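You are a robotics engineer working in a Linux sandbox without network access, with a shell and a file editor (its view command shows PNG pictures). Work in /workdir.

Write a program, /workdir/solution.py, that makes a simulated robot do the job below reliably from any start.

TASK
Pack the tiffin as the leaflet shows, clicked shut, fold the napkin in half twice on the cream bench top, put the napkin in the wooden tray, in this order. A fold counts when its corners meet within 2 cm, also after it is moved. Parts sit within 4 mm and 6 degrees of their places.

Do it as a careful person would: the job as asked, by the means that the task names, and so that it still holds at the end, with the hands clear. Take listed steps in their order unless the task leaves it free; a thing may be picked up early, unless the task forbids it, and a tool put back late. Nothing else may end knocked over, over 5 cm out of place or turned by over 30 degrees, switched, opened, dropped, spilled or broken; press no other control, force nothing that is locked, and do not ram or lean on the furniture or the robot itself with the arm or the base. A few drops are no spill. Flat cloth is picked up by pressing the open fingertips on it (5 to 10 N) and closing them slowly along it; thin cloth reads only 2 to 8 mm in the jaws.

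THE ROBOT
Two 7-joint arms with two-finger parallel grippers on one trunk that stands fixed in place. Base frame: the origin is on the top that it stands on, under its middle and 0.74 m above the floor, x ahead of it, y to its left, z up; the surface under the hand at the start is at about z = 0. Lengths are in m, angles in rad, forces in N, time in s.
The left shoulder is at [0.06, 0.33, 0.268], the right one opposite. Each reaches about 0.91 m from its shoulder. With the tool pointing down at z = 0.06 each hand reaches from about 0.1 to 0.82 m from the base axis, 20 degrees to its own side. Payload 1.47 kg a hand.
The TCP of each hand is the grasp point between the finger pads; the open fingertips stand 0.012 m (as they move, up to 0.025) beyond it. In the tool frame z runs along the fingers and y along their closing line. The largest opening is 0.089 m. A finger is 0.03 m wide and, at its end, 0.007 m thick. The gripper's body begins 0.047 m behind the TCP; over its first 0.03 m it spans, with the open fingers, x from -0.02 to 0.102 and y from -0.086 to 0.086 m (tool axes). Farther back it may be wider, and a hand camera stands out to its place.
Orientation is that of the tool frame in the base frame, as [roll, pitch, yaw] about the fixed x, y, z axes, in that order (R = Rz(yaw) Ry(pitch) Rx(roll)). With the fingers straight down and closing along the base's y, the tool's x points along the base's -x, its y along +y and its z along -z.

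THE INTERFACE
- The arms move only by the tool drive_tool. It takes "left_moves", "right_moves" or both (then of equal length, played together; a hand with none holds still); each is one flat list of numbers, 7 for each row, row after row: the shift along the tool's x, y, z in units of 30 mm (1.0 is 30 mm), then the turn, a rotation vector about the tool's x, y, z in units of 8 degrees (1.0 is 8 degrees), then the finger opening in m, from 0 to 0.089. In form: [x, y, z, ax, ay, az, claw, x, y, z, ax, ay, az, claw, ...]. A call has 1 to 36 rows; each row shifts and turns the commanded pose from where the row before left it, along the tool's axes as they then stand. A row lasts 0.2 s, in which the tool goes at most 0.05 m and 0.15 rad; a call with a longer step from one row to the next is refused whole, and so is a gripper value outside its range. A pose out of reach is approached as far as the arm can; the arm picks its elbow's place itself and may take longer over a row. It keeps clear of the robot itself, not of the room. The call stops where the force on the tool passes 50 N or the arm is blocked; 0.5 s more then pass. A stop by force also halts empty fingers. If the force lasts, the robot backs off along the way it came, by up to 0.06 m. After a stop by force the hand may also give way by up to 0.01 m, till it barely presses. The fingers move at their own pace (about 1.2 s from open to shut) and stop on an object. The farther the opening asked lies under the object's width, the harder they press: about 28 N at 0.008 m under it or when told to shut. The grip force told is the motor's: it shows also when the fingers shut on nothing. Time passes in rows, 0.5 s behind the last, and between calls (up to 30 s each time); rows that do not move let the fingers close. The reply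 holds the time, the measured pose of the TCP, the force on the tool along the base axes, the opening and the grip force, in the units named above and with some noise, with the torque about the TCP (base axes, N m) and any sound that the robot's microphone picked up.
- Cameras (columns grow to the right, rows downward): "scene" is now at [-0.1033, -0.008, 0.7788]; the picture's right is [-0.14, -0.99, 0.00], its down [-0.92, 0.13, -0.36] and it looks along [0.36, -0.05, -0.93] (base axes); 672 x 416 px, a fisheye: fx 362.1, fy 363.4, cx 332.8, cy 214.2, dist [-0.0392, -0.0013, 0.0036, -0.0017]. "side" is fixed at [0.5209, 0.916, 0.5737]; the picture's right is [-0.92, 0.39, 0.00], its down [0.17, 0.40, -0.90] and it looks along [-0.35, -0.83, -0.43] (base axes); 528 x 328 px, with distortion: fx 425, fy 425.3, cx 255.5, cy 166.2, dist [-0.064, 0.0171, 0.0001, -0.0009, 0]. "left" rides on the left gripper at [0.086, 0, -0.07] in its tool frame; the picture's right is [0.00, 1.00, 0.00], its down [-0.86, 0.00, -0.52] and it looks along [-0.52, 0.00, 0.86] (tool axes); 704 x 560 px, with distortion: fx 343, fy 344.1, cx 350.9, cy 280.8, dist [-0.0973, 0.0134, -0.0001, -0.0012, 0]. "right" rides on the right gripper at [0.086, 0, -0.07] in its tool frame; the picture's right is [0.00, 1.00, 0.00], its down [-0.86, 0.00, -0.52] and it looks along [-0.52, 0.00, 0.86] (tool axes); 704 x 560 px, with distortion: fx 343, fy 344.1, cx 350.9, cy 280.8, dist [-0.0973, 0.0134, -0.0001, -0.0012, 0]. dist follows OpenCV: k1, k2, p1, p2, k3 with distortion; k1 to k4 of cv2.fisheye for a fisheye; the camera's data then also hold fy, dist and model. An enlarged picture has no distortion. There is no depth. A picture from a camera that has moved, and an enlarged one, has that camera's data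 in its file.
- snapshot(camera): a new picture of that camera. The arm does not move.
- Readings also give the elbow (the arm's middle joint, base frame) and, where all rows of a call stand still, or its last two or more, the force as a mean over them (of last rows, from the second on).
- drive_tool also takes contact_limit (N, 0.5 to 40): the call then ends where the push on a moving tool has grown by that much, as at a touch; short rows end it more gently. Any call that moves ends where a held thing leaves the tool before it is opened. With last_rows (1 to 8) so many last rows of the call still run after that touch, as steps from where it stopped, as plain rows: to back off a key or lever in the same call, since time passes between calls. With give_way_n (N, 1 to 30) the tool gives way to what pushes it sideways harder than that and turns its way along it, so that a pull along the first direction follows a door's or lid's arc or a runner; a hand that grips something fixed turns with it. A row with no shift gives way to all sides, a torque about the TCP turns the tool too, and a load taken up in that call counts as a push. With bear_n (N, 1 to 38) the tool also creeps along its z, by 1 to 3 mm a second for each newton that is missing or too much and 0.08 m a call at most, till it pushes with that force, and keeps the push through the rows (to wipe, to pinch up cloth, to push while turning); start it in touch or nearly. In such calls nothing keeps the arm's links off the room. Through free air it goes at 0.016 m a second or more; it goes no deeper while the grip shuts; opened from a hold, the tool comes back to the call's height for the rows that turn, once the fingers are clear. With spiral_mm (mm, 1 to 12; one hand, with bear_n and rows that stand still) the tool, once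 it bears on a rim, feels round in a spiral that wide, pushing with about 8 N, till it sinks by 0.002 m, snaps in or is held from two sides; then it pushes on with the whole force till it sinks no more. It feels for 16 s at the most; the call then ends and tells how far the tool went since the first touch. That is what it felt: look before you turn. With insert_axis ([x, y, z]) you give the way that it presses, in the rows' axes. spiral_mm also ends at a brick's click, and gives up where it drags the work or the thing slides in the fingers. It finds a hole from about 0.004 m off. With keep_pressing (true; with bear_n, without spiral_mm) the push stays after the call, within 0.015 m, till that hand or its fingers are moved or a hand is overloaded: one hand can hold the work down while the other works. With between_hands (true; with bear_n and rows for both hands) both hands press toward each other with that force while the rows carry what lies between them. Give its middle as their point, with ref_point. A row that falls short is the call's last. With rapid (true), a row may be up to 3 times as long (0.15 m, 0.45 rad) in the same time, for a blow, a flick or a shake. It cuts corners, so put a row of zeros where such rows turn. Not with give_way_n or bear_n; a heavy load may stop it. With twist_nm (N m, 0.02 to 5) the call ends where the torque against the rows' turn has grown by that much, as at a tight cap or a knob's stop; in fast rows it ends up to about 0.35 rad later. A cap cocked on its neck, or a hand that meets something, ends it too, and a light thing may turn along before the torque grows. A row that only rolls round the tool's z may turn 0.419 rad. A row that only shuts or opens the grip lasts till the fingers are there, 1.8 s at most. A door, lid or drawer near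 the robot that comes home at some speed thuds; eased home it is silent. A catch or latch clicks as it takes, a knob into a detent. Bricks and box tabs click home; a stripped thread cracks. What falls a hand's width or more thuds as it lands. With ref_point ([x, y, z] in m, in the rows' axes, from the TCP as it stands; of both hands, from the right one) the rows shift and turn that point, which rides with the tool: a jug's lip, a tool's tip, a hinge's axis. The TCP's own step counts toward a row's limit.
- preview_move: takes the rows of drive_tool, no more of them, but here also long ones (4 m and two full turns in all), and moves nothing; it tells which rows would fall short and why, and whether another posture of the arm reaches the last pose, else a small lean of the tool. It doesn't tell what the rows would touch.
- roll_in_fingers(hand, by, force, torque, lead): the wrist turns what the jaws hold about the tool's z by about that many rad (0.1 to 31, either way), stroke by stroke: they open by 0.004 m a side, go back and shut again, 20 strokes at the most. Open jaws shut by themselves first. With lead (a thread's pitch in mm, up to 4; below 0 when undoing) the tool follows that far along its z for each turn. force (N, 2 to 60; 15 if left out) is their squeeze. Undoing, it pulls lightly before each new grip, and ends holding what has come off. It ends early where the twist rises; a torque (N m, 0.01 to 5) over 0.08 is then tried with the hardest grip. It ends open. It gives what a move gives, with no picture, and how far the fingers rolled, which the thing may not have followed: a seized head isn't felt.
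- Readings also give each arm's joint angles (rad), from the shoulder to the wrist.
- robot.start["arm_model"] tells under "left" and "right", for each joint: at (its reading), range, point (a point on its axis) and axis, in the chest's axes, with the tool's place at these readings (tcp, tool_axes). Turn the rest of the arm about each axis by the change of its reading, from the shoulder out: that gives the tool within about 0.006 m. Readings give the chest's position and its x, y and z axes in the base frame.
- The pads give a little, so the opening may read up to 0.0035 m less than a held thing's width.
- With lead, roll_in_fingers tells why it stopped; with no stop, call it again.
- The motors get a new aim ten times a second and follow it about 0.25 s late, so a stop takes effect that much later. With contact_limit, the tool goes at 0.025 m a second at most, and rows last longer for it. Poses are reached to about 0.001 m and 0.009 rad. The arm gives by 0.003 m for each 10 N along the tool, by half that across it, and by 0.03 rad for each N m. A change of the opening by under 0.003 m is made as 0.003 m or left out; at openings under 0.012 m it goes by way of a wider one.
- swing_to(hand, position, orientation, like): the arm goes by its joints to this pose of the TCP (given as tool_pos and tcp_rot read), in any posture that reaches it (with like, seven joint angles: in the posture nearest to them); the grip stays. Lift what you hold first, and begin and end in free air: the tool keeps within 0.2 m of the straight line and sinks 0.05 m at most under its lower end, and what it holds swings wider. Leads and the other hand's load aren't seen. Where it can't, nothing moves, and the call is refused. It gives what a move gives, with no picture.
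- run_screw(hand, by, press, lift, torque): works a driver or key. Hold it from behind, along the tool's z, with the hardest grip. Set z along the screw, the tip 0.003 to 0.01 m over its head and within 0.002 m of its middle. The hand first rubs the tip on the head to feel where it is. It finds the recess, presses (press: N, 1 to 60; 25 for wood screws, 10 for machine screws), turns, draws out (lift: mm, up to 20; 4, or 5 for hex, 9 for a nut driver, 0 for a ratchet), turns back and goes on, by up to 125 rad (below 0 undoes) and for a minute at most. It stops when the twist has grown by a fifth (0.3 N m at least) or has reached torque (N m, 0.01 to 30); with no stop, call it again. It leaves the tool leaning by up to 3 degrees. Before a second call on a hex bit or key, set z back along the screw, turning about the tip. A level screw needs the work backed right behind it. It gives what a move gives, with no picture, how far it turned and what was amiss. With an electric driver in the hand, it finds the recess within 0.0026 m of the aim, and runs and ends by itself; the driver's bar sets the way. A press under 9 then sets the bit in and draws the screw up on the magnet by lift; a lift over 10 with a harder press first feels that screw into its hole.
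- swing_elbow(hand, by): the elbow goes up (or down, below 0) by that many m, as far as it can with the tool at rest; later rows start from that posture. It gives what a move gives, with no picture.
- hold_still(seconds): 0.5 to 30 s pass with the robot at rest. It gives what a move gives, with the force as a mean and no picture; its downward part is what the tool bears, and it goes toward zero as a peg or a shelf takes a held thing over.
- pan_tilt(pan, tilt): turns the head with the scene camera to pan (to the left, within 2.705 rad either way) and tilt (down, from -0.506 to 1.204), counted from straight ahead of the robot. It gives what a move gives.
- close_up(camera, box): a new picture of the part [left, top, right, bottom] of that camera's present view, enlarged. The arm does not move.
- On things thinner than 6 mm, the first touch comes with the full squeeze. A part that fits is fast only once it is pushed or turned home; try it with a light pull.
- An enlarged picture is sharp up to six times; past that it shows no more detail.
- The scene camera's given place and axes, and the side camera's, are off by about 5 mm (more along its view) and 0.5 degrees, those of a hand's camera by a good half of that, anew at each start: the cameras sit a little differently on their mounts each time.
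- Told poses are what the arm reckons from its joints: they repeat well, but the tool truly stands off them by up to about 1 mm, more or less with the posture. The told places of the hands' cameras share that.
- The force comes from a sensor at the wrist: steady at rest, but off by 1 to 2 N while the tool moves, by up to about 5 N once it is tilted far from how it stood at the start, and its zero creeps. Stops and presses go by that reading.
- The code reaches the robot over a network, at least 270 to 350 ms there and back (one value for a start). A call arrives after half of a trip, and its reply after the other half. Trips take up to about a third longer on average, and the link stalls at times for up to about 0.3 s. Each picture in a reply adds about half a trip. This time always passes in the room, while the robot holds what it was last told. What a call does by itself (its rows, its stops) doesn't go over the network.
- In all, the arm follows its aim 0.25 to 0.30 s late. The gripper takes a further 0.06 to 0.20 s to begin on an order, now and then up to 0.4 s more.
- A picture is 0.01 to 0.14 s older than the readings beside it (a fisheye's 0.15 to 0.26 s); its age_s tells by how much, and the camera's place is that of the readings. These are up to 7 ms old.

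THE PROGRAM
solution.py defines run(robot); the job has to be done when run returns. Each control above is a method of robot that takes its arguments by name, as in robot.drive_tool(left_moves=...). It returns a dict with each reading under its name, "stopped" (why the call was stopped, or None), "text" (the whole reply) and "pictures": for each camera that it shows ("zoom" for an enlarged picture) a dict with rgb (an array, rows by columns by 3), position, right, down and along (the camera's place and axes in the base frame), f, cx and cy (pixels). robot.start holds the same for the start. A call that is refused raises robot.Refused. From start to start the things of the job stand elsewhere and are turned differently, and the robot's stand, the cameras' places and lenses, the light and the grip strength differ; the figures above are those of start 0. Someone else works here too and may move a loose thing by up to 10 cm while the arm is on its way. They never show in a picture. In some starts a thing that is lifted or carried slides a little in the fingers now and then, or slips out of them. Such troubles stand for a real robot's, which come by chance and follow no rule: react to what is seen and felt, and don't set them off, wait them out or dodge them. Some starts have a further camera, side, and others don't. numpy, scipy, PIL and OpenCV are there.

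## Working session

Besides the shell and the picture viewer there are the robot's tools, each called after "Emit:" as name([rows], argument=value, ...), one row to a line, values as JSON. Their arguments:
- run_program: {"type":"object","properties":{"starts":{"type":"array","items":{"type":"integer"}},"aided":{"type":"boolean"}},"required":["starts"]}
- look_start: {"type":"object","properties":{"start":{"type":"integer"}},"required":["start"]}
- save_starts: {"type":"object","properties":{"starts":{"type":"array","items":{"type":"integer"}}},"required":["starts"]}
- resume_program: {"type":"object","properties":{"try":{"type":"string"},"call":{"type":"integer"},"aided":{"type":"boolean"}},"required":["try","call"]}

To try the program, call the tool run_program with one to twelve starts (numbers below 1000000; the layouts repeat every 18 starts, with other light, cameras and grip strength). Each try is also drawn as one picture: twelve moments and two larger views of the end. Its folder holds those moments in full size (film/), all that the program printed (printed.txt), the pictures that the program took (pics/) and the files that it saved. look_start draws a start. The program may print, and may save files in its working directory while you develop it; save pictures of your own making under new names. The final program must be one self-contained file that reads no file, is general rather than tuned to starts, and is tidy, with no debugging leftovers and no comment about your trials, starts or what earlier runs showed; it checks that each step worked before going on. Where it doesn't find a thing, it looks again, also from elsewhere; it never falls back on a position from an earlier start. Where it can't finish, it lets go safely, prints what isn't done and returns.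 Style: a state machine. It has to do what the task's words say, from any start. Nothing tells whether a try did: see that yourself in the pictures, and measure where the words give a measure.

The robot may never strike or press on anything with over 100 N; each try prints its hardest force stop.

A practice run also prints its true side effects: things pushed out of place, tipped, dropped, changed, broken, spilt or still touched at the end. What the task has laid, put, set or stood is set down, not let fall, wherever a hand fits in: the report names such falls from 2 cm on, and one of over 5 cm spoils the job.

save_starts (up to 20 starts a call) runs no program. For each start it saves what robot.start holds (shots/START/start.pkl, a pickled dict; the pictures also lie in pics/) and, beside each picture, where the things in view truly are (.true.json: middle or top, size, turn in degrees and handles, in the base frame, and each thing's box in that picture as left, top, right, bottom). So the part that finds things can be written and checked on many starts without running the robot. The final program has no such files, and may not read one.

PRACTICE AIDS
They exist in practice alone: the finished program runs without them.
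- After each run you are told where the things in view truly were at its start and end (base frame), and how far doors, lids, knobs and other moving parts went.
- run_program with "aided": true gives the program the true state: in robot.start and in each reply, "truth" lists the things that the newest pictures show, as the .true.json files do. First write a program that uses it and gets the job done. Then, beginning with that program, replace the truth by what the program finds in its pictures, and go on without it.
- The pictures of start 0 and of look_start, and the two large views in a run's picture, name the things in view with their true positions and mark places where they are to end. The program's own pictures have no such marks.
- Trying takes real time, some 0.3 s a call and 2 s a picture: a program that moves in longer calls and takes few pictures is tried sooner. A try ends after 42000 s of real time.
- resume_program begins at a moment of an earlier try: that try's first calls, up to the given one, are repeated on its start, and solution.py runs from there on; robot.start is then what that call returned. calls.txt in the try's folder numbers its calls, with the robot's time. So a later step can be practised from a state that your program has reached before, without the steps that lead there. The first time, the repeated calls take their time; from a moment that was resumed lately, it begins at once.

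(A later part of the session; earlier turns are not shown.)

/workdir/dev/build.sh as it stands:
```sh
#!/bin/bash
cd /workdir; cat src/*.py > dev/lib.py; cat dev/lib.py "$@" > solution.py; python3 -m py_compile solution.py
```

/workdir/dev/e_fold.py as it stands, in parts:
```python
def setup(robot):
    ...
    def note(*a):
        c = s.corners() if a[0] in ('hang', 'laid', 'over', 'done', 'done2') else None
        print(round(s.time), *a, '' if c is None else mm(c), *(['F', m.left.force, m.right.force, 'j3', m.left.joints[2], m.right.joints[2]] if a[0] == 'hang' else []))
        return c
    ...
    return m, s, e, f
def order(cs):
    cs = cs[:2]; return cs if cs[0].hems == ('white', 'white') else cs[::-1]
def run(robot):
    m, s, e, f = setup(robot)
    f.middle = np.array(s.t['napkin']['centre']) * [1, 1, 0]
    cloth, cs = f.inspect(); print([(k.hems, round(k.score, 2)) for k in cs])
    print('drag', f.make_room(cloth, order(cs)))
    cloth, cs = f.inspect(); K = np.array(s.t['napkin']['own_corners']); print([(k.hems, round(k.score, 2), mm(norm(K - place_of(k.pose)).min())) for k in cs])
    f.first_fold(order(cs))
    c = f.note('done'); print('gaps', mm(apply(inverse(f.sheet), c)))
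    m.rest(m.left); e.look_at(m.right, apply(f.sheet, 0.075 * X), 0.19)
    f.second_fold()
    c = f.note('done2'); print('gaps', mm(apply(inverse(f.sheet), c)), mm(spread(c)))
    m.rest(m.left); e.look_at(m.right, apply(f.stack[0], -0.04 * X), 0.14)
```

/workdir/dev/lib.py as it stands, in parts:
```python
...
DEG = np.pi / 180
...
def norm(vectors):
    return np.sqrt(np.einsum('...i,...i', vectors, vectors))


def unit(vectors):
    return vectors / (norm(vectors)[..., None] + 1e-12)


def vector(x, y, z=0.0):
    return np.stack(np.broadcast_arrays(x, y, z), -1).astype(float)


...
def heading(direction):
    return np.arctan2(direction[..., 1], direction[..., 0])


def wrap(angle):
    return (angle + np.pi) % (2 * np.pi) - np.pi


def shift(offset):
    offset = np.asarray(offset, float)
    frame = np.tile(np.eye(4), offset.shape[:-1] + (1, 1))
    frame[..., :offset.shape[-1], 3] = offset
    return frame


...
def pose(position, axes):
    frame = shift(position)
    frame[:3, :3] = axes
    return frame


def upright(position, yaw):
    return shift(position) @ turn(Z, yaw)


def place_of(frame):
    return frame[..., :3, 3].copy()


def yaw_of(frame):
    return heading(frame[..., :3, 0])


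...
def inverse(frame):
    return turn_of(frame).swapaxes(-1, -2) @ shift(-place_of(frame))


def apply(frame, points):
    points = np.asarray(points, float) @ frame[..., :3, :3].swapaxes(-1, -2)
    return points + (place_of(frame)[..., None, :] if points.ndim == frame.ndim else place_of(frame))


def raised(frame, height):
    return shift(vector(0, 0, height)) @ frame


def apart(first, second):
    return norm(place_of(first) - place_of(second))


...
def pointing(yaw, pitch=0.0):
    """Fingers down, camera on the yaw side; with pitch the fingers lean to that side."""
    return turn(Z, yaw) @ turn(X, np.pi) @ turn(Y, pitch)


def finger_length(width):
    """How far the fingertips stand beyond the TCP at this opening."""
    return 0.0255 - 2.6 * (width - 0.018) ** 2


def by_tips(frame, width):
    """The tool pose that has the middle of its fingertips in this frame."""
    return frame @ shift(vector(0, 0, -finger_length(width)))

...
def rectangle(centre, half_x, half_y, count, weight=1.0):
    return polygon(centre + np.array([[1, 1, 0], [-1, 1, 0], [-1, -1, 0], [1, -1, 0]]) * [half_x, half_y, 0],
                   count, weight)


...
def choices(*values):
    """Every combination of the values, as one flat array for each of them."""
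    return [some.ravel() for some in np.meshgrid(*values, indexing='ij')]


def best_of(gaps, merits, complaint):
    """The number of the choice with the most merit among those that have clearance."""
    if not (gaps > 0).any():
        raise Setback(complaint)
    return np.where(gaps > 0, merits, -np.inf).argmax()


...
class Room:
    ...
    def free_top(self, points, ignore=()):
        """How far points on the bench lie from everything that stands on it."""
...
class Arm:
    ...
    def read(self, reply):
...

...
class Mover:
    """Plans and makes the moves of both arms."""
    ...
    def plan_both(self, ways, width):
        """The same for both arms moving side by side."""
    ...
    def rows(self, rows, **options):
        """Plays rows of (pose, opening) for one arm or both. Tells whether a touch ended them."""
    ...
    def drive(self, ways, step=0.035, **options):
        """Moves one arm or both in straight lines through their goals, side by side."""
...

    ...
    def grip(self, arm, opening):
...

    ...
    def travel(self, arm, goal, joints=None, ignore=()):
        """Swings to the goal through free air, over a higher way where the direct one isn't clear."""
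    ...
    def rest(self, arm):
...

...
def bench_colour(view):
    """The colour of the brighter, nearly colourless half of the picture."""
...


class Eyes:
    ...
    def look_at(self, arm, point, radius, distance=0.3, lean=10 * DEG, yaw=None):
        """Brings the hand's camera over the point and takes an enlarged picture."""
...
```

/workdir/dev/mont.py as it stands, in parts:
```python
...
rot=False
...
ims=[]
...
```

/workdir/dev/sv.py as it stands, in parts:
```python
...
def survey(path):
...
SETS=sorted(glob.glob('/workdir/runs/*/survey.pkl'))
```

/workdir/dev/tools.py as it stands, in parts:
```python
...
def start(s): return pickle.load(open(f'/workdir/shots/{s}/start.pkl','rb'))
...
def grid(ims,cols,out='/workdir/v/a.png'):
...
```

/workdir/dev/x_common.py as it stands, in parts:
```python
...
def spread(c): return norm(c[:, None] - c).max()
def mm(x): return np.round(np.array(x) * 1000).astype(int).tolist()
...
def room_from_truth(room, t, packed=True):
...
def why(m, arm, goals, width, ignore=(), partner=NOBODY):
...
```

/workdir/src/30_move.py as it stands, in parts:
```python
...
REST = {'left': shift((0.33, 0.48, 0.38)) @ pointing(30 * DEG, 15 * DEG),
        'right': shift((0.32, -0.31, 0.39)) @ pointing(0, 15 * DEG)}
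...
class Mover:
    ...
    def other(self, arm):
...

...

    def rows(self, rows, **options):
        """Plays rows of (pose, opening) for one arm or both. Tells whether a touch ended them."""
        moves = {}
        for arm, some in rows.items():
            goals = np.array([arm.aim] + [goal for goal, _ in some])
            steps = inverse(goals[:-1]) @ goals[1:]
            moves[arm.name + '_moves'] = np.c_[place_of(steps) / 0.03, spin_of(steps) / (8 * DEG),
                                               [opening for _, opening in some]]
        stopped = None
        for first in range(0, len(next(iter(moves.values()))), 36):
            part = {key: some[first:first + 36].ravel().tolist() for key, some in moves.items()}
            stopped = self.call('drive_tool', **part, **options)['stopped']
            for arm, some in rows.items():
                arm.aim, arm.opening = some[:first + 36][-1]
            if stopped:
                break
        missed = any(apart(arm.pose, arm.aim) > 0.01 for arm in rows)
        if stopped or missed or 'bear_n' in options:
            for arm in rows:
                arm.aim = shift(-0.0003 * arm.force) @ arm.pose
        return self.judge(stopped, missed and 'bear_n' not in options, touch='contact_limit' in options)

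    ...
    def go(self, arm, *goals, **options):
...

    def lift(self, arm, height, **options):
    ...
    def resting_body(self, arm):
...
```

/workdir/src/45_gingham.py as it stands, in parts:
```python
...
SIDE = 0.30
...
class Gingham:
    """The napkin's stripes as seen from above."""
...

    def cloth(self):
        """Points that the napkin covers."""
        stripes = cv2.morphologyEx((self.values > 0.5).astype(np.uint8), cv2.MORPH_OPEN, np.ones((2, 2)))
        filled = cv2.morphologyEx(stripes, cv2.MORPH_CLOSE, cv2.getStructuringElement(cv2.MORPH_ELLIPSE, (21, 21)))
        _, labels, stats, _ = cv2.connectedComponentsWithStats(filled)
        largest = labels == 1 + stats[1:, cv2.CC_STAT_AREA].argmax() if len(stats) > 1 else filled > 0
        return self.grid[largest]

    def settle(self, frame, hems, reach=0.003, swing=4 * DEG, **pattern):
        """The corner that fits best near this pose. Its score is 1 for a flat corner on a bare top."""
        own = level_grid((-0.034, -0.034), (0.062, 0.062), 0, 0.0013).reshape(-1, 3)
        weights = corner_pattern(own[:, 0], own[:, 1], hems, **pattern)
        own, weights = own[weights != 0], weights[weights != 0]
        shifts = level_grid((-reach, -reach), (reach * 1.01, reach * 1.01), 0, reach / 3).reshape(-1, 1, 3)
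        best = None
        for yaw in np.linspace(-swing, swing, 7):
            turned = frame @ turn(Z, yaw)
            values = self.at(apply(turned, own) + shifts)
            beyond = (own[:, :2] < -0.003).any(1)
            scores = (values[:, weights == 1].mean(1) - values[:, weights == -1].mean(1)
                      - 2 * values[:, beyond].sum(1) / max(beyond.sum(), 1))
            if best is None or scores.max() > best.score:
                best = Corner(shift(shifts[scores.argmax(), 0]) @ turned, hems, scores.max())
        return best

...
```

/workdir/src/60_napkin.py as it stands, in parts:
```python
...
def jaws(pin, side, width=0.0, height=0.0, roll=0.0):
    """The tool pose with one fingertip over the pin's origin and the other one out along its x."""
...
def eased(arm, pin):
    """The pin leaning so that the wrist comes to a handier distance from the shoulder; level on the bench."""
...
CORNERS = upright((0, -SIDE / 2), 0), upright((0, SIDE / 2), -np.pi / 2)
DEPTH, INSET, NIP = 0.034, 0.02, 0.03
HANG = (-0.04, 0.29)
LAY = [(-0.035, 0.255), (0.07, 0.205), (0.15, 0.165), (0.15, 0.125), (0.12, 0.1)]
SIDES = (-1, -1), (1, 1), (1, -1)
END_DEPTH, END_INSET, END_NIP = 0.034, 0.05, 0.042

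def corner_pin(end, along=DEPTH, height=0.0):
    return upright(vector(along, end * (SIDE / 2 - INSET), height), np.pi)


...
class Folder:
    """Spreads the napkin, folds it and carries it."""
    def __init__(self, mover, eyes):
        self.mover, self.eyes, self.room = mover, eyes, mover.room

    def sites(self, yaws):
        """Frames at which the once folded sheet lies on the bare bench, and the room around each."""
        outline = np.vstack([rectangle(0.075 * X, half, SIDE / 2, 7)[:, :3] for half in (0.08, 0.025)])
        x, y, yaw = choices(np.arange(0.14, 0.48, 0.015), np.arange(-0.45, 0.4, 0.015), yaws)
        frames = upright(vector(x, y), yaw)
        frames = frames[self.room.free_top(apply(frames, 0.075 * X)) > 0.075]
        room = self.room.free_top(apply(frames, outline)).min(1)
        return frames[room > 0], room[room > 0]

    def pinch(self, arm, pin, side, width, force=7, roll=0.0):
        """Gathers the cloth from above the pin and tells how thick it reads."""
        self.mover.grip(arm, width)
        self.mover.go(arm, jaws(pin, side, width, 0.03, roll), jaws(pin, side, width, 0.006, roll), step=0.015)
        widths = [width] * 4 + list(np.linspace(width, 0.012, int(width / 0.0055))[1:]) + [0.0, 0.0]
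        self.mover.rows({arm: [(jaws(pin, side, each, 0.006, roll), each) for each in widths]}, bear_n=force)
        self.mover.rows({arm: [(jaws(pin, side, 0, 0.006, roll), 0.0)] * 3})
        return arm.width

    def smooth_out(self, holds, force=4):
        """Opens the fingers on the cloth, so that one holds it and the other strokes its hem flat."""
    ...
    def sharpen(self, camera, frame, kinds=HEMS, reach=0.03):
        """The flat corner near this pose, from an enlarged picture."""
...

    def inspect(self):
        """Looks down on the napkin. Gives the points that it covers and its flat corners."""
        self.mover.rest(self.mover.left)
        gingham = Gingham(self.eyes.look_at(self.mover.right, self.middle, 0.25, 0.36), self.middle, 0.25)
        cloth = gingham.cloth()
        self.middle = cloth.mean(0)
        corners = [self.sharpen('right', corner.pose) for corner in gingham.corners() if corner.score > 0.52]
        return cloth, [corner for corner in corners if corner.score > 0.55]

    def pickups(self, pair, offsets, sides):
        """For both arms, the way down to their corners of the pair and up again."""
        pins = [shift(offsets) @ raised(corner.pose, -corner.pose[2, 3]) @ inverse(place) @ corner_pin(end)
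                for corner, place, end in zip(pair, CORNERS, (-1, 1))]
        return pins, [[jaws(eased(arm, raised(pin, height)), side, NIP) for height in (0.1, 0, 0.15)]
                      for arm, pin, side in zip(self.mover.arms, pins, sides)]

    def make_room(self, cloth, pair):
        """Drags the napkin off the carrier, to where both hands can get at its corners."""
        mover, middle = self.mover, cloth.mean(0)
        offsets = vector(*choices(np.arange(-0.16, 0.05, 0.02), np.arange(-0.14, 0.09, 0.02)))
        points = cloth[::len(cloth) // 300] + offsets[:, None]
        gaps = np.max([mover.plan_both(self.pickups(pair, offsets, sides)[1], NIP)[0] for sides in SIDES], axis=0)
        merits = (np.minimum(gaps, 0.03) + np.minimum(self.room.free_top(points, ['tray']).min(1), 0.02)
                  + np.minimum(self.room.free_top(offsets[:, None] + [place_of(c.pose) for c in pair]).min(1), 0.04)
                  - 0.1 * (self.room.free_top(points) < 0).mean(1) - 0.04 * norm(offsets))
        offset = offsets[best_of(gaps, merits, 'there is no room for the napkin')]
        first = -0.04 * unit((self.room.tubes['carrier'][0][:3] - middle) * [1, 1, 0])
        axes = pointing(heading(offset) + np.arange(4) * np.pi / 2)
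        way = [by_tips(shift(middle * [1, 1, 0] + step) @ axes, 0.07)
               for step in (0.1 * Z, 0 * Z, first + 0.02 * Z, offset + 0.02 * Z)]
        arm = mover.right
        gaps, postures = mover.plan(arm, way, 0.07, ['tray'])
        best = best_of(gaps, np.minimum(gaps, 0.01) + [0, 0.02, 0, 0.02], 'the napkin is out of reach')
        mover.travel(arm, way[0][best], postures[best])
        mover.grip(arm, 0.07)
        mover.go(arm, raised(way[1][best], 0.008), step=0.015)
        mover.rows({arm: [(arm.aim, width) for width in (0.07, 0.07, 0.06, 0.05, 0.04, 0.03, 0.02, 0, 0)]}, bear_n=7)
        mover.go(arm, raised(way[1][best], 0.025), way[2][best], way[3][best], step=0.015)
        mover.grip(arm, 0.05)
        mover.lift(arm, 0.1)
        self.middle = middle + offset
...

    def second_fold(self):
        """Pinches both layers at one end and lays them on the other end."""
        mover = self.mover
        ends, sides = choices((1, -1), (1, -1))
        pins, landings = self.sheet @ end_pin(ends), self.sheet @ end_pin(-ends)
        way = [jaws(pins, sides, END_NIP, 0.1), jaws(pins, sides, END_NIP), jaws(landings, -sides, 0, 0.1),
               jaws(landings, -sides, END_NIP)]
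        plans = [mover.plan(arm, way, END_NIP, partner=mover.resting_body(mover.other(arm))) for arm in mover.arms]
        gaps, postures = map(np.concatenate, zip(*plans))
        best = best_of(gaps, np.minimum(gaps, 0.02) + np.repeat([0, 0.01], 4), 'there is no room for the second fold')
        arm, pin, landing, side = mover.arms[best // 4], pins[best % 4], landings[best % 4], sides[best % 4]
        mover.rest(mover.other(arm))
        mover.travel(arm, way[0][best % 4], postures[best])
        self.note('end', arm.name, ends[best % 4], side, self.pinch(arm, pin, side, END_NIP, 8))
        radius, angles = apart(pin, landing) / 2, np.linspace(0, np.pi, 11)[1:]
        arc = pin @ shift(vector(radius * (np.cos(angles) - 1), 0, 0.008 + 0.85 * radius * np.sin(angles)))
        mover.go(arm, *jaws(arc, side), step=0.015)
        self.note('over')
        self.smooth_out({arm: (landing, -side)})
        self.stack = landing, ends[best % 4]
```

View /workdir/v/a.png

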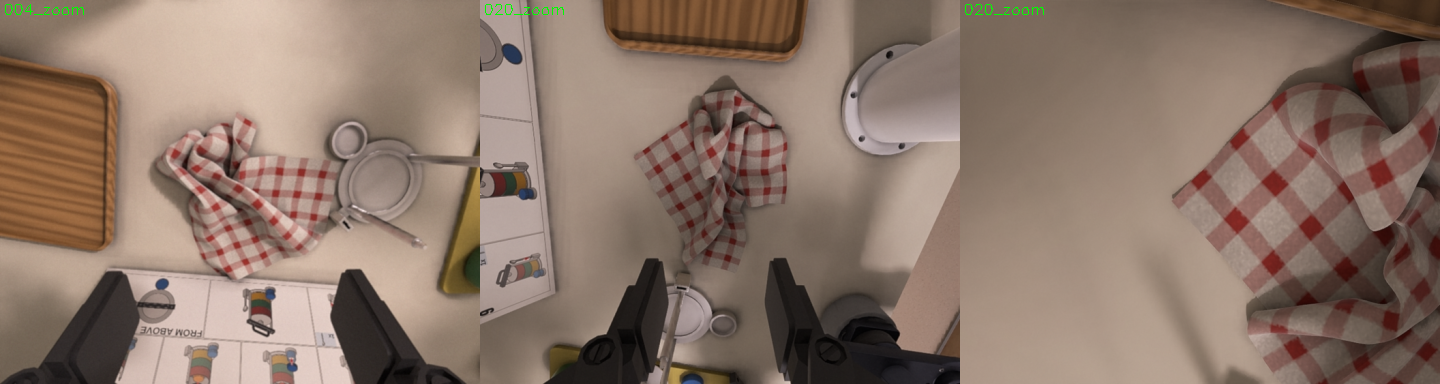

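```bash
cd /workdir
python3 - <<'E'
p='/workdir/src/60_napkin.py'; s=open(p).read()
a=s.index("    def inspect(self)"); b=s.index("    def second_fold(self)")
s=s[:a]+'''    def inspect(self):
        """Looks down on the napkin. Gives its picture and its flat corners."""
        self.mover.rest(self.mover.left)
        gingham = Gingham(self.eyes.look_at(self.mover.right, self.middle, 0.27, 0.38), self.middle, 0.27)
        self.middle = gingham.cloth().mean(0) * [1, 1, 0]
        corners = [self.sharpen('right', corner.pose) for corner in gingham.corners()[:4] if corner.score > 0.55]
        return gingham, [corner for corner in corners if corner.score > 0.62]

    def over_site(self, site, sides, points, half=HALF):
        """For both arms, the way along points (across the sheet, height) of the site."""
        return [[jaws(eased(arm, site @ corner_pin(end * half, *point)), side) for point in points]
                for arm, end, side in zip(self.mover.arms, (-1, 1), sides)]

    def over_pins(self, pins, sides, heights):
        return [[jaws(eased(arm, raised(pin, height)), side, NIP) for height in heights]
                for arm, pin, side in zip(self.mover.arms, pins, sides)]

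    def best_site(self, sides):
        """Where the once folded sheet has most room, with the hands' cameras on these sides."""
        outline = np.vstack([rectangle(0.075 * X, half, SIDE / 2, 7)[:, :3] for half in (0.08, 0.025)])
        x, y, yaw = choices(np.arange(0.14, 0.48, 0.015), self.room.tray[1, 3] + np.arange(0.1, 0.6, 0.015),
                            np.arange(-160, -30, 10) * DEG)
        sites = upright(vector(x, y), yaw)
        sites = sites[self.room.free_top(apply(sites, 0.075 * X)) > 0.07]
        room = self.room.free_top(apply(sites, outline)).min(1)
        sites, room = sites[np.argsort(-room)[:400]], np.sort(room)[::-1][:400]
        gaps = self.mover.plan_both(self.over_site(sites, sides, [HANG, *LAY[2:4], (DEPTH, 0)]), NIP)[0]
        merits = np.where(gaps > 0, np.minimum(gaps, 0.02) + np.minimum(room, 0.04), -1)
        return sites[merits.argmax()], merits.max()

    def plan_hang(self, pins, merits):
        """The best of these pairs of pins to hang the napkin from, with the site and the postures for it."""
        plans = []
        for sides in SIDES:
            site, merit = self.sites.get(sides) or self.sites.setdefault(sides, self.best_site(sides))
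            halves = np.minimum(apart(*pins) / 2, HALF)
            ways = zip(self.over_pins(pins, sides, (0.1, 0, 0.15)), self.over_site(site, sides, [HANG], halves),
                       self.over_site(site, sides, [HANG, LAY[2], (DEPTH, 0)]))
            gaps, postures = self.mover.plan_both([sum(way, []) for way in ways], NIP)
            plans += [(merit + merits[i] + min(gaps[i], 0.012), i, site, sides, postures[i])
                      for i in np.flatnonzero(gaps > 0.001) if merit > 0]
        return max(plans, key=lambda plan: plan[0])[1:] if plans else None

    def hold_corners(self, corners):
        """Takes two neighbouring flat corners, if there are such within reach."""
        pairs = [(a, b) for a, b in product(corners, repeat=2)
                 if a.hems[0] == b.hems[1] and a.hems[1] != b.hems[0] and apart(a.pose, b.pose) < SIDE + 0.015]
        if not pairs:
            return None
        pins = np.array([[pin_at(corner, i) for i, corner in enumerate(pair)] for pair in pairs]).swapaxes(0, 1)
        plan = self.plan_hang(pins, [0.1 * (a.score + b.score) for a, b in pairs])
        if plan is None:
            return None
        best, site, sides, postures = plan
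        for i in (1, 0):
            arm, corner = self.mover.arms[i], pairs[best][i]
            self.mover.grip(arm, NIP)
            self.mover.travel(arm, self.over_pins(pins[:, best], sides, [0.1])[i][0], postures[i])
            corner = self.sharpen(arm.name, corner.pose, [corner.hems], 0.02)
            pins[i, best] = pin_at(corner, i)
            self.note('corner', arm.name, round(corner.score, 2), self.pinch(arm, pins[i, best], sides[i], NIP))
        return pins[:, best], site, sides

    def hold_edges(self, gingham, corners):
        """Takes two points far apart at the napkin's edge, as near to corners as can be."""
        points = gingham.rim(0.016)
        points = points[self.room.free_top(points) > 0.02]
        near = np.min([0.1 + 0 * points[:, 0]] + [norm(points - place_of(corner.pose)) for corner in corners], axis=0)
        first, second = choices(*[np.arange(len(points))] * 2)
        across = points[second] - points[first]
        merits = np.minimum(norm(across), 0.25) - 0.7 * (near[first] + near[second])
        keep = np.flatnonzero((norm(across) > 0.15) & (norm(across) < 0.34) & (abs(wrap(heading(across) + 0.5)) < 2))
        keep = keep[np.argsort(-merits[keep])[:300]]
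        if not len(keep):
            return None
        pins = np.array([upright(points[some[keep]], heading(across[keep]) + np.pi / 2) @ shift(-0.02 * X)
                         for some in (first, second)])
        plan = self.plan_hang(pins, merits[keep])
        if plan is None:
            return None
        best, site, sides, postures = plan
        for i in (1, 0):
            arm = self.mover.arms[i]
            self.mover.grip(arm, 0.04)
            self.mover.travel(arm, self.over_pins(pins[:, best], sides, [0.1])[i][0], postures[i])
            self.note('edge', arm.name, np.round(place_of(pins[i, best]), 3), self.pinch(arm, pins[i, best], sides[i], 0.04))
        return pins[:, best], site, sides

    def both(self, ways, **options):
        return self.mover.drive(dict(zip(self.mover.arms, ways)), **options)

    def hang(self, pins, site, sides):
        """Lifts the napkin over the site and draws it taut. Tells half the distance between the hands."""
        half = min(apart(*pins) / 2, HALF - 0.01)
        ways = zip(self.over_pins(pins, sides, [0.15]), self.over_site(site, sides, [HANG], half))
        self.both([lift + way for lift, way in ways], step=0.03)
        taut = self.both(self.over_site(site, sides, [HANG], HALF + 0.01), step=0.001, contact_limit=2.5)
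        half = norm(np.subtract(*(apply(arm.pose, finger_length(0) * Z) for arm in self.mover.arms))) / 2
        self.note('hang', taut, round(half, 4))
        return min(half - 0.002, HALF)

    def lay_out(self, site, sides, half):
        """Trails the hanging napkin's lower part flat onto the site and lets the rest down behind it."""
        self.both(self.over_site(site, sides, [HANG, *LAY[:4], (0.17, 0.03)], half), step=0.015)
        self.mover.rows({arm: [(arm.aim, 0.04)] * 3 for arm in self.mover.arms})
        self.both(self.over_site(site, sides, [(0.15, 0.125)], half))
        self.middle = apply(site, 0.075 * X)

    def first_fold(self, site, sides, half):
        """Lays half of the hanging napkin on the bench and brings the rest back over it."""
        mover = self.mover
        self.both(self.over_site(site, sides, [HANG, *LAY], half), step=0.015)
        self.note('laid')
        under = [self.sharpen(arm.name, site @ place, reach=0.04) for arm, place in zip(mover.arms, CORNERS)]
        self.note('under', [(k.hems, round(k.score, 2), np.round(place_of(k.pose), 3), round(yaw_of(inverse(site @ p) @ k.pose) / DEG)) for k, p in zip(under, CORNERS)])
        a, b = (place_of(corner.pose) * [1, 1, 0] for corner in under)
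        self.sheet = upright((a + b) / 2, heading(b - a) - np.pi / 2)
        self.both(self.over_site(self.sheet, sides, [(0.07, 0.065), (0.045, 0.03), (DEPTH, 0.012)], half), step=0.015)
        self.smooth_out({arm: (self.sheet @ corner_pin(end * half), side)
                         for arm, end, side in zip(mover.arms, (-1, 1), sides)})

'''+s[b:]
a=s.index("    def sites(self"); b=s.index("    def pinch(self")
s=s[:a]+s[b:]
s=s.replace("self.mover, self.eyes, self.room = mover, eyes, mover.room\n","self.mover, self.eyes, self.room = mover, eyes, mover.room\n        self.sites = {}\n")
s=s.replace("DEPTH, INSET, NIP = 0.034, 0.02, 0.03","DEPTH, HALF, NIP = 0.034, 0.13, 0.03")
s=s.replace('''def corner_pin(end, along=DEPTH, height=0.0):
    return upright(vector(along, end * (SIDE / 2 - INSET), height), np.pi)
''','''def corner_pin(aside, across=DEPTH, height=0.0):
    return upright(vector(across, aside, height), np.pi)


def pin_at(corner, index):
    """Where to pinch a corner that is to become the sheet's first or second."""
    return raised(corner.pose, -corner.pose[2, 3]) @ inverse(CORNERS[index]) @ corner_pin((2 * index - 1) * HALF)
''')
open(p,'w').write(s)
p='/workdir/src/45_gingham.py'; s=open(p).read()
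a=s.index("    def cloth(self)"); b=s.index("    def settle(")
s=s[:a]+'''    def mask(self):
        stripes = cv2.morphologyEx((self.values > 0.5).astype(np.uint8), cv2.MORPH_OPEN, np.ones((2, 2)))
        filled = cv2.morphologyEx(stripes, cv2.MORPH_CLOSE, cv2.getStructuringElement(cv2.MORPH_ELLIPSE, (21, 21)))
        _, labels, stats, _ = cv2.connectedComponentsWithStats(filled)
        return labels == 1 + stats[1:, cv2.CC_STAT_AREA].argmax() if len(stats) > 1 else filled > 0

    def cloth(self):
        """The points that the napkin covers."""
        return self.grid[self.mask()]

    def rim(self, depth):
        """Points all round the napkin, so far inside its outline."""
        inner = cv2.distanceTransform(self.mask().astype(np.uint8), cv2.DIST_L2, 5) * 0.0015 > depth
        pixels = np.vstack(cv2.findContours(inner.astype(np.uint8), cv2.RETR_EXTERNAL, cv2.CHAIN_APPROX_NONE)[0])
        return self.grid[pixels[::6, 0, 1], pixels[::6, 0, 0]] * [1, 1, 0]

'''+s[b:]
open(p,'w').write(s)
p='/workdir/dev/e_fold.py'; s=open(p).read()
s=s[:s.index('def order')]+'''def run(robot):
    m, s, e, f = setup(robot)
    f.middle = np.array(s.t['napkin']['centre']) * [1, 1, 0]
    for n in range(4):
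        g, cs = f.inspect(); K = np.array(s.t['napkin']['own_corners'])
        print([(k.hems[0][0] + k.hems[1][0], round(float(k.score), 2), int(norm(K - place_of(k.pose)).argmin()), mm(norm(K - place_of(k.pose)).min())) for k in cs], s.t['napkin']['lies_open'])
        exact = f.hold_corners(cs); hold = exact or f.hold_edges(g, cs)
        if not hold: print('no hold'); return
        pins, site, sides = hold; print('site', mm(site[:2, 3]), round(yaw_of(site) / DEG), sides)
        half = f.hang(*hold)
        if exact and n: break
        f.lay_out(site, sides, half)
    else: return
    f.first_fold(site, sides, half)
    c = f.note('done'); print('gaps', mm(apply(inverse(f.sheet), c)))
    m.rest(m.left); e.look_at(m.right, apply(f.sheet, 0.075 * X), 0.19)
    f.second_fold()
    c = f.note('done2'); print('gaps', mm(apply(inverse(f.sheet), c)), mm(spread(c)))
    m.rest(m.left); e.look_at(m.right, apply(f.stack[0], -0.04 * X), 0.14)
'''
open(p,'w').write(s)
E
dev/build.sh dev/x_common.py dev/e_fold.py; cd dev; cat > t8.py <<'E'
from sv import *
exec(open('x_common.py').read())
class Rb: pass
class Stop(Exception): pass
for fn in SETS:
    s=int(fn.split('start')[1].split('/')[0])%18
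    vs,t=survey(fn); c=np.array(t['napkin']['centre']); v=vs[0] if c[1]<-0.1 else vs[3]; v.white=bench_colour(v)
    rb=Rb(); rb.start=start(s); m=Mover(rb); C=room_from_truth(m.room,t); f=Folder(m,None); t0=time.time()
    g=Gingham(v,c,0.2); cs=[k for k in g.corners() if k.score>0.62]
    ph=f.plan_hang
    def spy(pins,merits):
        r=ph(pins,merits); K=np.array(t['napkin']['own_corners'])
        print(s,pins.shape[1],'none' if r is None else (mm(place_of(pins[:,r[0]])[:,:2]),mm(K[2:,:2]),mm(r[1][:2,3]),round(yaw_of(r[1])/DEG),r[2]),round(time.time()-t0,1))
    f.plan_hang=spy
    f.hold_corners(cs); f.hold_edges(g,cs)
E
python3 t8.py
```

```text
1 1 none 4.2
1 300 none 5.5
12 1 none 4.3
12 300 none 5.8
17 300 none 6.2
2 300 ([[319, 69], [463, -13]], [[317, 166], [483, -6]], [305, 83], -100, (1, -1)) 6.5
6 300 none 7.5
5 1 none 4.1
5 300 ([[316, 55], [467, -16]], [[314, 165], [506, -16]], [290, 86], -100, (1, -1)) 5.7
```

```bash
cd /workdir; python3 - <<'E'
p='/workdir/src/60_napkin.py'; s=open(p).read()
s=s.replace('''    def over_site(self''','''    def drag(self, gingham):
        """Drags the napkin by its middle to where it lies freer."""
        mover, cloth = self.mover, gingham.cloth()
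        offsets = vector(*choices(*[np.arange(-0.16, 0.11, 0.02)] * 2))
        points = cloth[::len(cloth) // 300 + 1] + offsets[:, None]
        merits = (np.minimum(self.room.free_top(points, ['tray', 'stands']).min(1), 0.06)
                  + np.minimum(self.room.free_top(points, ['tray']).min(1), 0.04)
                  - 0.15 * (self.room.free_top(points) < 0).mean(1) - 0.05 * norm(offsets))
        which, yaws = choices(np.argsort(-merits)[:40], np.arange(6) * np.pi / 3)
        away = 0.05 * unit((self.middle - self.room.tubes['carrier'][0][:3]) * [1, 1, 0])
        way = [by_tips(shift(self.middle + step) @ pointing(yaws), 0.06)
               for step in (0.1 * Z, 0.008 * Z, 0.02 * Z, away + 0.02 * Z, offsets[which] + 0.02 * Z)]
        arm, best, posture = mover.choose(way, 0.06, merits[which] + 0.01 * np.cos(2 * (yaws - heading(offsets[which]))),
                                          'the napkin is out of reach', ['tray'])
        mover.grip(arm, 0.06)
        mover.travel(arm, way[0][best], posture)
        mover.go(arm, way[1][best], step=0.015)
        mover.rows({arm: [(arm.aim, width) for width in (0.06, 0.06, 0.05, 0.04, 0.03, 0.02, 0, 0)]}, bear_n=7)
        mover.go(arm, *(goals[best] for goals in way[2:]), step=0.015)
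        mover.grip(arm, 0.05)
        mover.lift(arm, 0.1)
        self.middle = self.middle + offsets[which[best]]
        self.note('drag', arm.name, offsets[which[best]])

    def over_site(self''')
a=s.index("        plans = [mover.plan(arm, way, END_NIP"); b=s.index("        self.note('end'")
s=s[:a]+'''        arm, best, posture = mover.choose(way, END_NIP, 0, 'there is no room for the second fold')
        pin, landing, side = pins[best], landings[best], sides[best]
        mover.travel(arm, way[0][best], posture)
'''+s[b:]
s=s.replace("ends[best % 4]","ends[best]")
open(p,'w').write(s)
p='/workdir/src/30_move.py'; s=open(p).read()
s=s.replace('''    def rows(self''','''    def choose(self, way, width, merits, complaint, ignore=()):
        """The arm, the best choice of way for it and the posture to begin in. The other arm goes to rest."""
        plans = [self.plan(arm, way, width, ignore, self.resting_body(self.other(arm))) for arm in self.arms]
        gaps, postures = map(np.array, zip(*plans))
        busy = np.array([[0.005 * (apart(arm.pose, REST[arm.name]) > 0.01)] for arm in self.arms])
        which, best = divmod(best_of(gaps, merits + np.minimum(gaps, 0.015) + busy, complaint), gaps.shape[1])
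        self.rest(self.arms[1 - which])
        return self.arms[which], best, postures[which, best]

    def rows(self''')
open(p,'w').write(s)
p='/workdir/dev/e_fold.py'; s=open(p).read()
s=s.replace("for n in range(4):","for n in range(6):").replace("""        exact = f.hold_corners(cs); hold""","""        if n == 0: f.drag(g); continue
        exact = f.hold_corners(cs); hold""").replace("if not hold: print('no hold'); return","if not hold: f.drag(g); continue")
open(p,'w').write(s)
E
dev/build.sh dev/x_common.py dev/e_fold.py
```

```text
(no output)
```

Emit:
run_program(starts=[0,1,5], aided=true)

```text
start 0: the program crashed; ended at 42 s after 17 calls; force stops 0; side effects: none; picture: runs/019_start0/film.png
truly, at the start (base frame, m): tiffin carrier middle [0.337, -0.1, 0.077], turned -47.0 degrees; yellow tin middle [0.459, 0.267, 0.029], turned -85.0 degrees; green tin middle [0.467, 0.115, 0.029], turned -90.0 degrees; red tin middle [0.35, 0.235, 0.029], turned -90.0 degrees; pickle pot middle [0.26, 0.272, 0.022], turned -90.0 degrees; steel cover middle [0.35, 0.115, 0.022], turned -90.0 degrees; tiffin spoon middle [0.209, 0.27, 0.066], turned -90.0 degrees; salt pot middle [0.26, 0.208, 0.027], turned -90.0 degrees; pickle lid middle [0.26, 0.145, 0.016], turned 90.0 degrees; carrying handle middle [0.113, 0.155, 0.007], turned -118.0 degrees; salt lid middle [0.26, 0.077, 0.016], turned 90.0 degrees; napkin middle [0.356, -0.279, 0.014], its own corners [[0.338, -0.331, 0.001], [0.257, -0.278, 0.03], [0.316, -0.133, 0.001], [0.498, -0.3, 0.0]], 40% lying open; cream bench top top [0.332, -0.175, 0.0], turned 90.0 degrees; napkin tray top [0.311, -0.555, 0.005], turned -101.0 degrees; leaflet middle [0.589, -0.278, 0.133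], turned -95.0 degrees; yellow chopping board middle [0.352, 0.175, 0.023], turned -90.0 degrees
truly, at the end (base frame, m): tiffin carrier middle [0.337, -0.1, 0.077], turned -47.0 degrees; yellow tin middle [0.459, 0.267, 0.029], turned -85.0 degrees; green tin middle [0.467, 0.115, 0.029], turned -90.0 degrees; red tin middle [0.35, 0.235, 0.029], turned -90.0 degrees; pickle pot middle [0.26, 0.272, 0.022], turned -90.0 degrees; steel cover middle [0.35, 0.115, 0.022], turned -90.0 degrees; tiffin spoon middle [0.209, 0.27, 0.066], turned -90.0 degrees; salt pot middle [0.26, 0.208, 0.027], turned -90.0 degrees; pickle lid middle [0.26, 0.145, 0.016], turned 90.0 degrees; carrying handle middle [0.113, 0.155, 0.007], turned -118.0 degrees; salt lid middle [0.26, 0.077, 0.016], turned 90.0 degrees; napkin middle [0.279, -0.344, 0.015], its own corners [[0.262, -0.374, 0.001], [0.187, -0.31, 0.022], [0.272, -0.208, 0.001], [0.409, -0.374, 0.002]], 35% lying open; cream bench top top [0.332, -0.175, 0.0], turned 90.0 degrees; napkin tray top [0.311, -0.555, 0.005], turned -101.0 degrees; wooden tray middle [0.311, -0.555, 0.011], turned -101.0 degrees; leaflet middle [0.589, -0.278, 0.133], turned -95.0 degrees
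[('ww', 0.88, 2, 8), ('ww', 0.75, 3, 11)] 0.4
36 drag right [-0.08 -0.08  0.  ] 
[('ww', 0.88, 2, 4), ('rw', 0.64, 2, 108)] 0.35
Traceback (most recent call last):
  File "solution.py", line 1227, in run
    if not hold: f.drag(g); continue
                 ~~~~~~^^^
  File "solution.py", line 1028, in drag
    arm, best, posture = mover.choose(way, 0.06, merits[which] + 0.01 * np.cos(2 * (yaws - heading(offsets[which]))),
                         ~~~~~~~~~~~~^^^^^^^^^^^^^^^^^^^^^^^^^^^^^^^^^^^^^^^^^^^^^^^^^^^^^^^^^^^^^^^^^^^^^^^^^^^^^^^^
  File "solution.py", line 681, in choose
    which, best = divmod(best_of(gaps, merits + np.minimum(gaps, 0.015) + busy, complaint), gaps.shape[1])
                         ~~~~~~~^^^^^^^^^^^^^^^^^^^^^^^^^^^^^^^^^^^^^^^^^^^^^^^^^^^^^^^^^^
  File "solution.py", line 482, in best_of
    raise Setback(complaint)
<run_path>.Setback: the napkin is out of reach

start 1: the program crashed; ended at 99 s after 42 calls; force stops 0; side effects: none; picture: runs/019_start1/film.png
truly, at the start (base frame, m): tiffin carrier middle [0.271, 0.029, 0.077], turned -91.0 degrees; yellow tin middle [0.462, 0.327, 0.029], turned -92.0 degrees; green tin middle [0.457, 0.207, 0.029], turned -92.0 degrees; red tin middle [0.345, 0.332, 0.029], turned -92.0 degrees; pickle pot middle [0.257, 0.372, 0.022], turned -92.0 degrees; steel cover middle [0.336, 0.185, 0.022], turned 90.0 degrees; tiffin spoon middle [0.206, 0.372, 0.066], turned -92.0 degrees; salt pot middle [0.254, 0.308, 0.027], turned -92.0 degrees; pickle lid middle [0.251, 0.245, 0.016], turned 88.0 degrees; carrying handle middle [0.156, 0.197, 0.014], turned 128.0 degrees; salt lid middle [0.249, 0.177, 0.016], turned 88.0 degrees; napkin middle [0.356, -0.18, 0.014],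 its own corners [[0.338, -0.231, 0.001], [0.256, -0.178, 0.03], [0.315, -0.033, 0.001], [0.505, -0.216, 0.003]], 41% lying open; cream bench top top [0.332, -0.075, 0.0], turned 90.0 degrees; napkin tray top [0.317, -0.454, 0.005], turned -84.0 degrees; leaflet middle [0.603, -0.175, 0.133], turned -87.0 degrees; yellow chopping board middle [0.345, 0.272, 0.023], turned -92.0 degrees
truly, at the end (base frame, m): tiffin carrier middle [0.271, 0.029, 0.077], turned -91.0 degrees; yellow tin middle [0.462, 0.327, 0.029], turned -92.0 degrees; green tin middle [0.457, 0.207, 0.029], turned -92.0 degrees; red tin middle [0.345, 0.332, 0.029], turned -92.0 degrees; pickle pot middle [0.257, 0.372, 0.022], turned -92.0 degrees; steel cover middle [0.336, 0.185, 0.022], turned 90.0 degrees; tiffin spoon middle [0.206, 0.372, 0.066], turned -92.0 degrees; salt pot middle [0.254, 0.308, 0.027], turned -92.0 degrees; pickle lid middle [0.251, 0.245, 0.016], turned 88.0 degrees; carrying handle middle [0.156, 0.197, 0.014], turned 128.0 degrees; salt lid middle [0.249, 0.177, 0.016], turned 88.0 degrees; napkin middle [0.266, -0.248, 0.012], its own corners [[0.232, -0.252, 0.001], [0.215, -0.161, 0.001], [0.346, -0.16, 0.001], [0.388, -0.307, 0.003]], 31% lying open; cream bench top top [0.332, -0.075, 0.0], turned 90.0 degrees; napkin tray top [0.317, -0.454, 0.005], turned -84.0 degrees; wooden tray middle [0.317, -0.454, 0.011], turned -84.0 degrees; leaflet middle [0.603, -0.175, 0.133], turned -87.0 degrees
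[('rw', 0.8, 3, 3), ('ww', 0.78, 2, 3)] 0.41
38 drag right [-0.08 -0.08  0.  ] 
[('rw', 0.86, 3, 2), ('wr', 0.8, 1, 4)] 0.37
64 drag right [ 0.02 -0.    0.  ] 
[('rw', 0.86, 3, 1), ('wr', 0.83, 1, 2), ('ww', 0.66, 2, 7)] 0.35
91 drag right [-0.02 -0.    0.  ] 
[('wr', 0.86, 1, 2), ('rw', 0.8, 3, 1)] 0.31
Traceback (most recent call last):
  File "solution.py", line 1227, in run
    if not hold: f.drag(g); continue
                 ~~~~~~^^^
  File "solution.py", line 1028, in drag
    arm, best, posture = mover.choose(way, 0.06, merits[which] + 0.01 * np.cos(2 * (yaws - heading(offsets[which]))),
                         ~~~~~~~~~~~~^^^^^^^^^^^^^^^^^^^^^^^^^^^^^^^^^^^^^^^^^^^^^^^^^^^^^^^^^^^^^^^^^^^^^^^^^^^^^^^^
  File "solution.py", line 681, in choose
    which, best = divmod(best_of(gaps, merits + np.minimum(gaps, 0.015) + busy, complaint), gaps.shape[1])
                         ~~~~~~~^^^^^^^^^^^^^^^^^^^^^^^^^^^^^^^^^^^^^^^^^^^^^^^^^^^^^^^^^^
  File "solution.py", line 482, in best_of
    raise Setback(complaint)
<run_path>.Setback: the napkin is out of reach

start 5: the program ran to its end; ended at 158 s after 67 calls; force stops 0; side effects: none; picture: runs/019_start5/film.png
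truly, at the start (base frame, m): tiffin carrier middle [0.271, 0.188, 0.077], turned -104.0 degrees; yellow tin middle [0.459, 0.515, 0.029], turned -94.0 degrees; green tin middle [0.451, 0.395, 0.029], turned -94.0 degrees; red tin middle [0.343, 0.523, 0.029], turned -94.0 degrees; pickle pot middle [0.255, 0.566, 0.022], turned -94.0 degrees; steel cover middle [0.334, 0.403, 0.022], turned -94.0 degrees; tiffin spoon middle [0.204, 0.568, 0.066], turned -94.0 degrees; salt pot middle [0.251, 0.502, 0.027], turned -94.0 degrees; pickle lid middle [0.246, 0.44, 0.016], turned 86.0 degrees; carrying handle middle [0.153, 0.507, 0.014], turned 143.0 degrees; salt lid middle [0.242, 0.372, 0.016], turned 86.0 degrees; napkin middle [0.356, 0.021, 0.014], its own corners [[0.338, -0.031, 0.001], [0.256, 0.022, 0.03], [0.314, 0.165, 0.01], [0.506, -0.016, 0.003]], 42% lying open; cream bench top top [0.332, 0.125, 0.0], turned 90.0 degrees; napkin tray top [0.326, -0.224, 0.005], turned -88.0 degrees; leaflet middle [0.615, 0.078, 0.133], turned -91.0 degrees; red tape gun middle [0.241, 0.939, 0.029], turned 10.0 degrees
truly, at the end (base frame, m): tiffin carrier middle [0.271, 0.188, 0.077], turned -104.0 degrees; yellow tin middle [0.459, 0.515, 0.029], turned -94.0 degrees; green tin middle [0.451, 0.395, 0.029], turned -94.0 degrees; red tin middle [0.343, 0.523, 0.029], turned -94.0 degrees; pickle pot middle [0.255, 0.566, 0.022], turned -94.0 degrees; steel cover middle [0.334, 0.403, 0.022], turned -94.0 degrees; tiffin spoon middle [0.204, 0.568, 0.066], turned -94.0 degrees; salt pot middle [0.251, 0.502, 0.027], turned -94.0 degrees; pickle lid middle [0.246, 0.44, 0.016], turned 86.0 degrees; carrying handle middle [0.153, 0.507, 0.014], turned 143.0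 degrees; salt lid middle [0.242, 0.372, 0.016], turned 86.0 degrees; napkin middle [0.218, 0.028, 0.006], its own corners [[0.16, 0.113, 0.006], [0.147, 0.099, 0.001], [0.152, 0.075, 0.002], [0.146, 0.104, 0.013]], 26% lying open; cream bench top top [0.332, 0.125, 0.0], turned 90.0 degrees; napkin tray top [0.326, -0.224, 0.005], turned -88.0 degrees; wooden tray middle [0.326, -0.224, 0.011], turned -88.0 degrees; yellow chopping board middle [0.34, 0.463, 0.023], turned -94.0 degrees
[('ww', 0.87, 2, 8), ('rw', 0.71, 3, 2)] 0.42
38 drag right [-0.16 -0.08  0.  ] 
[('rw', 0.79, 3, 6), ('ww', 0.67, 2, 4)] 0.35
60 corner right 0.78 0.002 
75 corner left 0.7 0.002 
site [290, 86] -100 (1, -1)
89 hang True 0.1271 [[451, 106, 25], [167, 137, 7], [154, 152, 287], [439, 115, 285]] F [ 1.8 -0.4  0.3] [-1.7 -0.3 -0.6] j3 -0.024 0.093
95 laid [[448, 53, 1], [168, 114, 1], [128, -7, 100], [408, -46, 91]]
95 under [(('white', 'white'), np.float64(0.58), array([0.166, 0.108, 0.002]), -5), (('red', 'red'), np.float64(0.85), array([0.451, 0.052, 0.002]), 0)] 
107 done [[455, 63, 1], [160, 106, 1], [161, 78, 2], [446, 52, 3]]
gaps [[-12, 147, 1], [3, -151, 1], [31, -145, 2], [1, 140, 3]]
130 end left 1 -1 0.0041 
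137 over [[201, 107, 18], [152, 101, 1], [155, 77, 2], [200, 93, 24]]
143 done2 [[160, 113, 6], [147, 99, 1], [152, 75, 2], [146, 104, 13]]
gaps [[-3, -152, 6], [13, -163, 1], [35, -153, 2], [8, -164, 13]] 39
```

```bash
cd /workdir
ls runs/019_start5/pics/*.png | xargs -n1 basename | tr '\n' ' '; Z=($(ls runs/019_start5/pics/*zoom*.png)); n=${#Z[@]}; python3 dev/mont.py v/a.png 4 400 ${Z[$((n-6))]} ${Z[$((n-5))]} ${Z[$((n-4))]} ${Z[$((n-3))]} ${Z[$((n-2))]} ${Z[$((n-1))]} $(ls runs/019_start0/film/* | tail -1) $(ls runs/019_start1/film/* | tail -1)
```

```text
000_left.png 000_right.png 000_scene.png 000_side.png 003_zoom.png 004_zoom.png 006_zoom.png 007_zoom.png 022_zoom.png 023_zoom.png 024_zoom.png 028_zoom.png 037_zoom.png 047_scene.png 050_scene.png 051_zoom.png 052_zoom.png 059_scene.png 064_zoom.png 075_scene.png 079_scene.png 087_zoom.png 
```

View /workdir/v/a.png

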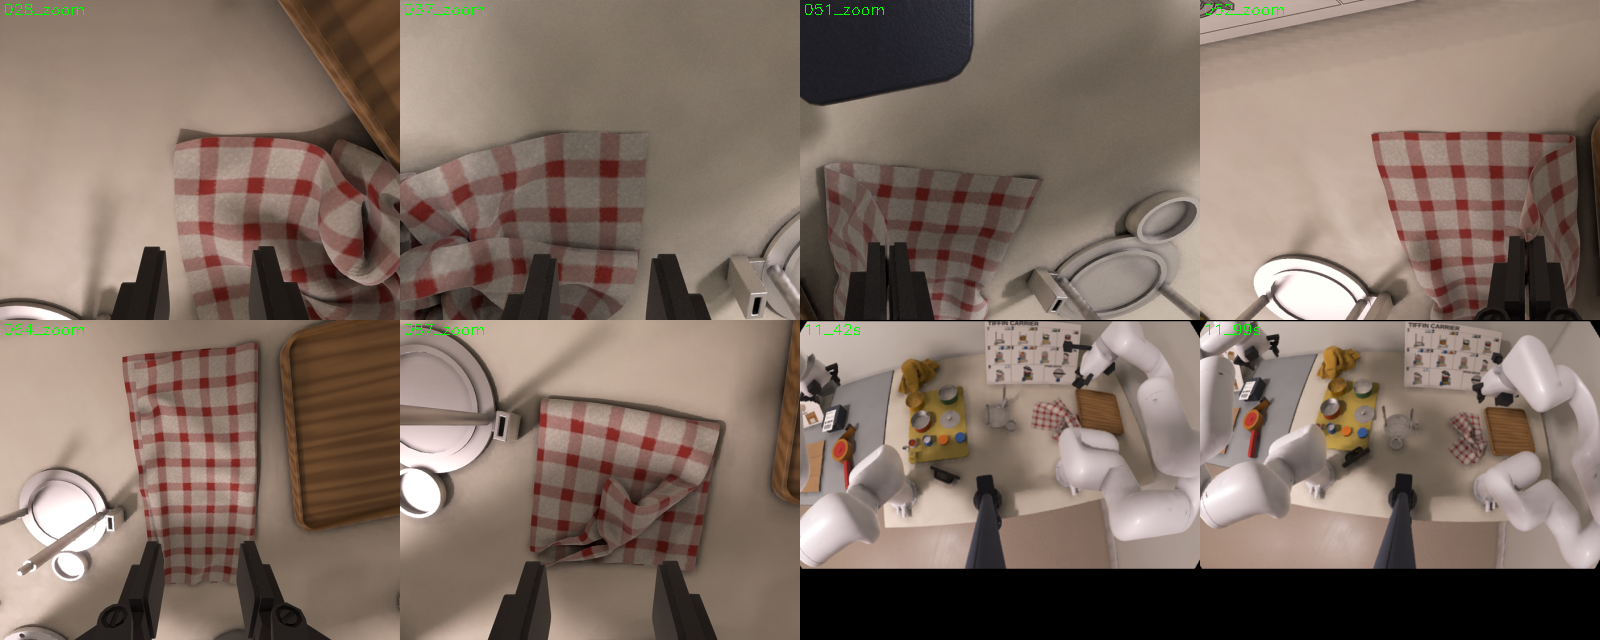

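```bash
cd /workdir/dev; cat > t7.py <<'E'
from sv import *
exec(open('x_common.py').read())
class Rb: pass
for s,A,B in ((1,(0.27,-0.14),(0.40,-0.28)),(0,(0.285,-0.235),(0.40,-0.36))):
    rb=Rb(); rb.start=start(s); t=truth0(s); m=Mover(rb); C=room_from_truth(m.room,t); f=Folder(m,None)
    A,B=vector(*A),vector(*B); pins=np.array([upright(p,heading(B-A)+np.pi/2)@shift(-0.02*X) for p in (A,B)])
    for sides in SIDES:
        site,merit=f.best_site(sides); half=min(apart(*pins)/2,HALF)
        parts=[f.over_pins(pins,sides,(0.1,0,0.15)),f.over_site(site,sides,[HANG],half),f.over_site(site,sides,[HANG,LAY[2],(DEPTH,0)])]
        print(s,sides,mm(site[:2,3]),round(yaw_of(site)/DEG),round(merit,3),mm(2*half))
        for k in (1,2,3):
            W=[[g[None] for p in parts[:k] for g in p[i]] for i in (0,1)]
            print('    ',k,mm(m.plan_both(W,NIP)[0]),[why(m,a,[g[0] for g in w],NIP)[:60] for a,w in zip(m.arms,W)])
E
python3 t7.py
```

```text
1 (-1, -1) [260, -99] -110 0.06 191
     1 [-1000] ['ok', 'ok']
     2 [-1000] ['ok', 'ok']
     3 [-1000] ['ok', 'ok']
1 (1, 1) [275, -99] -100 0.06 191
     1 [-1000] ['ok', 'ok']
     2 [-1000] ['ok', 'ok']
     3 [-1000] ['ok', 'ok']
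1 (1, -1) [275, -99] -100 0.06 191
     1 [-1000] ['ok', 'ok']
     2 [-1000] ['ok', 'ok']
     3 [-1000] ['ok', 'ok']
0 (-1, -1) [305, -185] -90 0.042 170
     1 [-1000] ['ok', 'ok']
     2 [-1000] ['ok', 'ok']
     3 [-1000] ['ok', 'ok']
0 (1, 1) [335, -230] -120 0.042 170
     1 [-1000] ['ok', 'ok']
     2 [-1000] ['ok', 'ok']
     3 [-1000] ['ok', 'ok']
0 (1, -1) [305, -185] -90 0.042 170
     1 [-1000] ['ok', 'ok']
     2 [-1000] ['ok', 'ok']
     3 [-1000] ['ok', 'ok']
```

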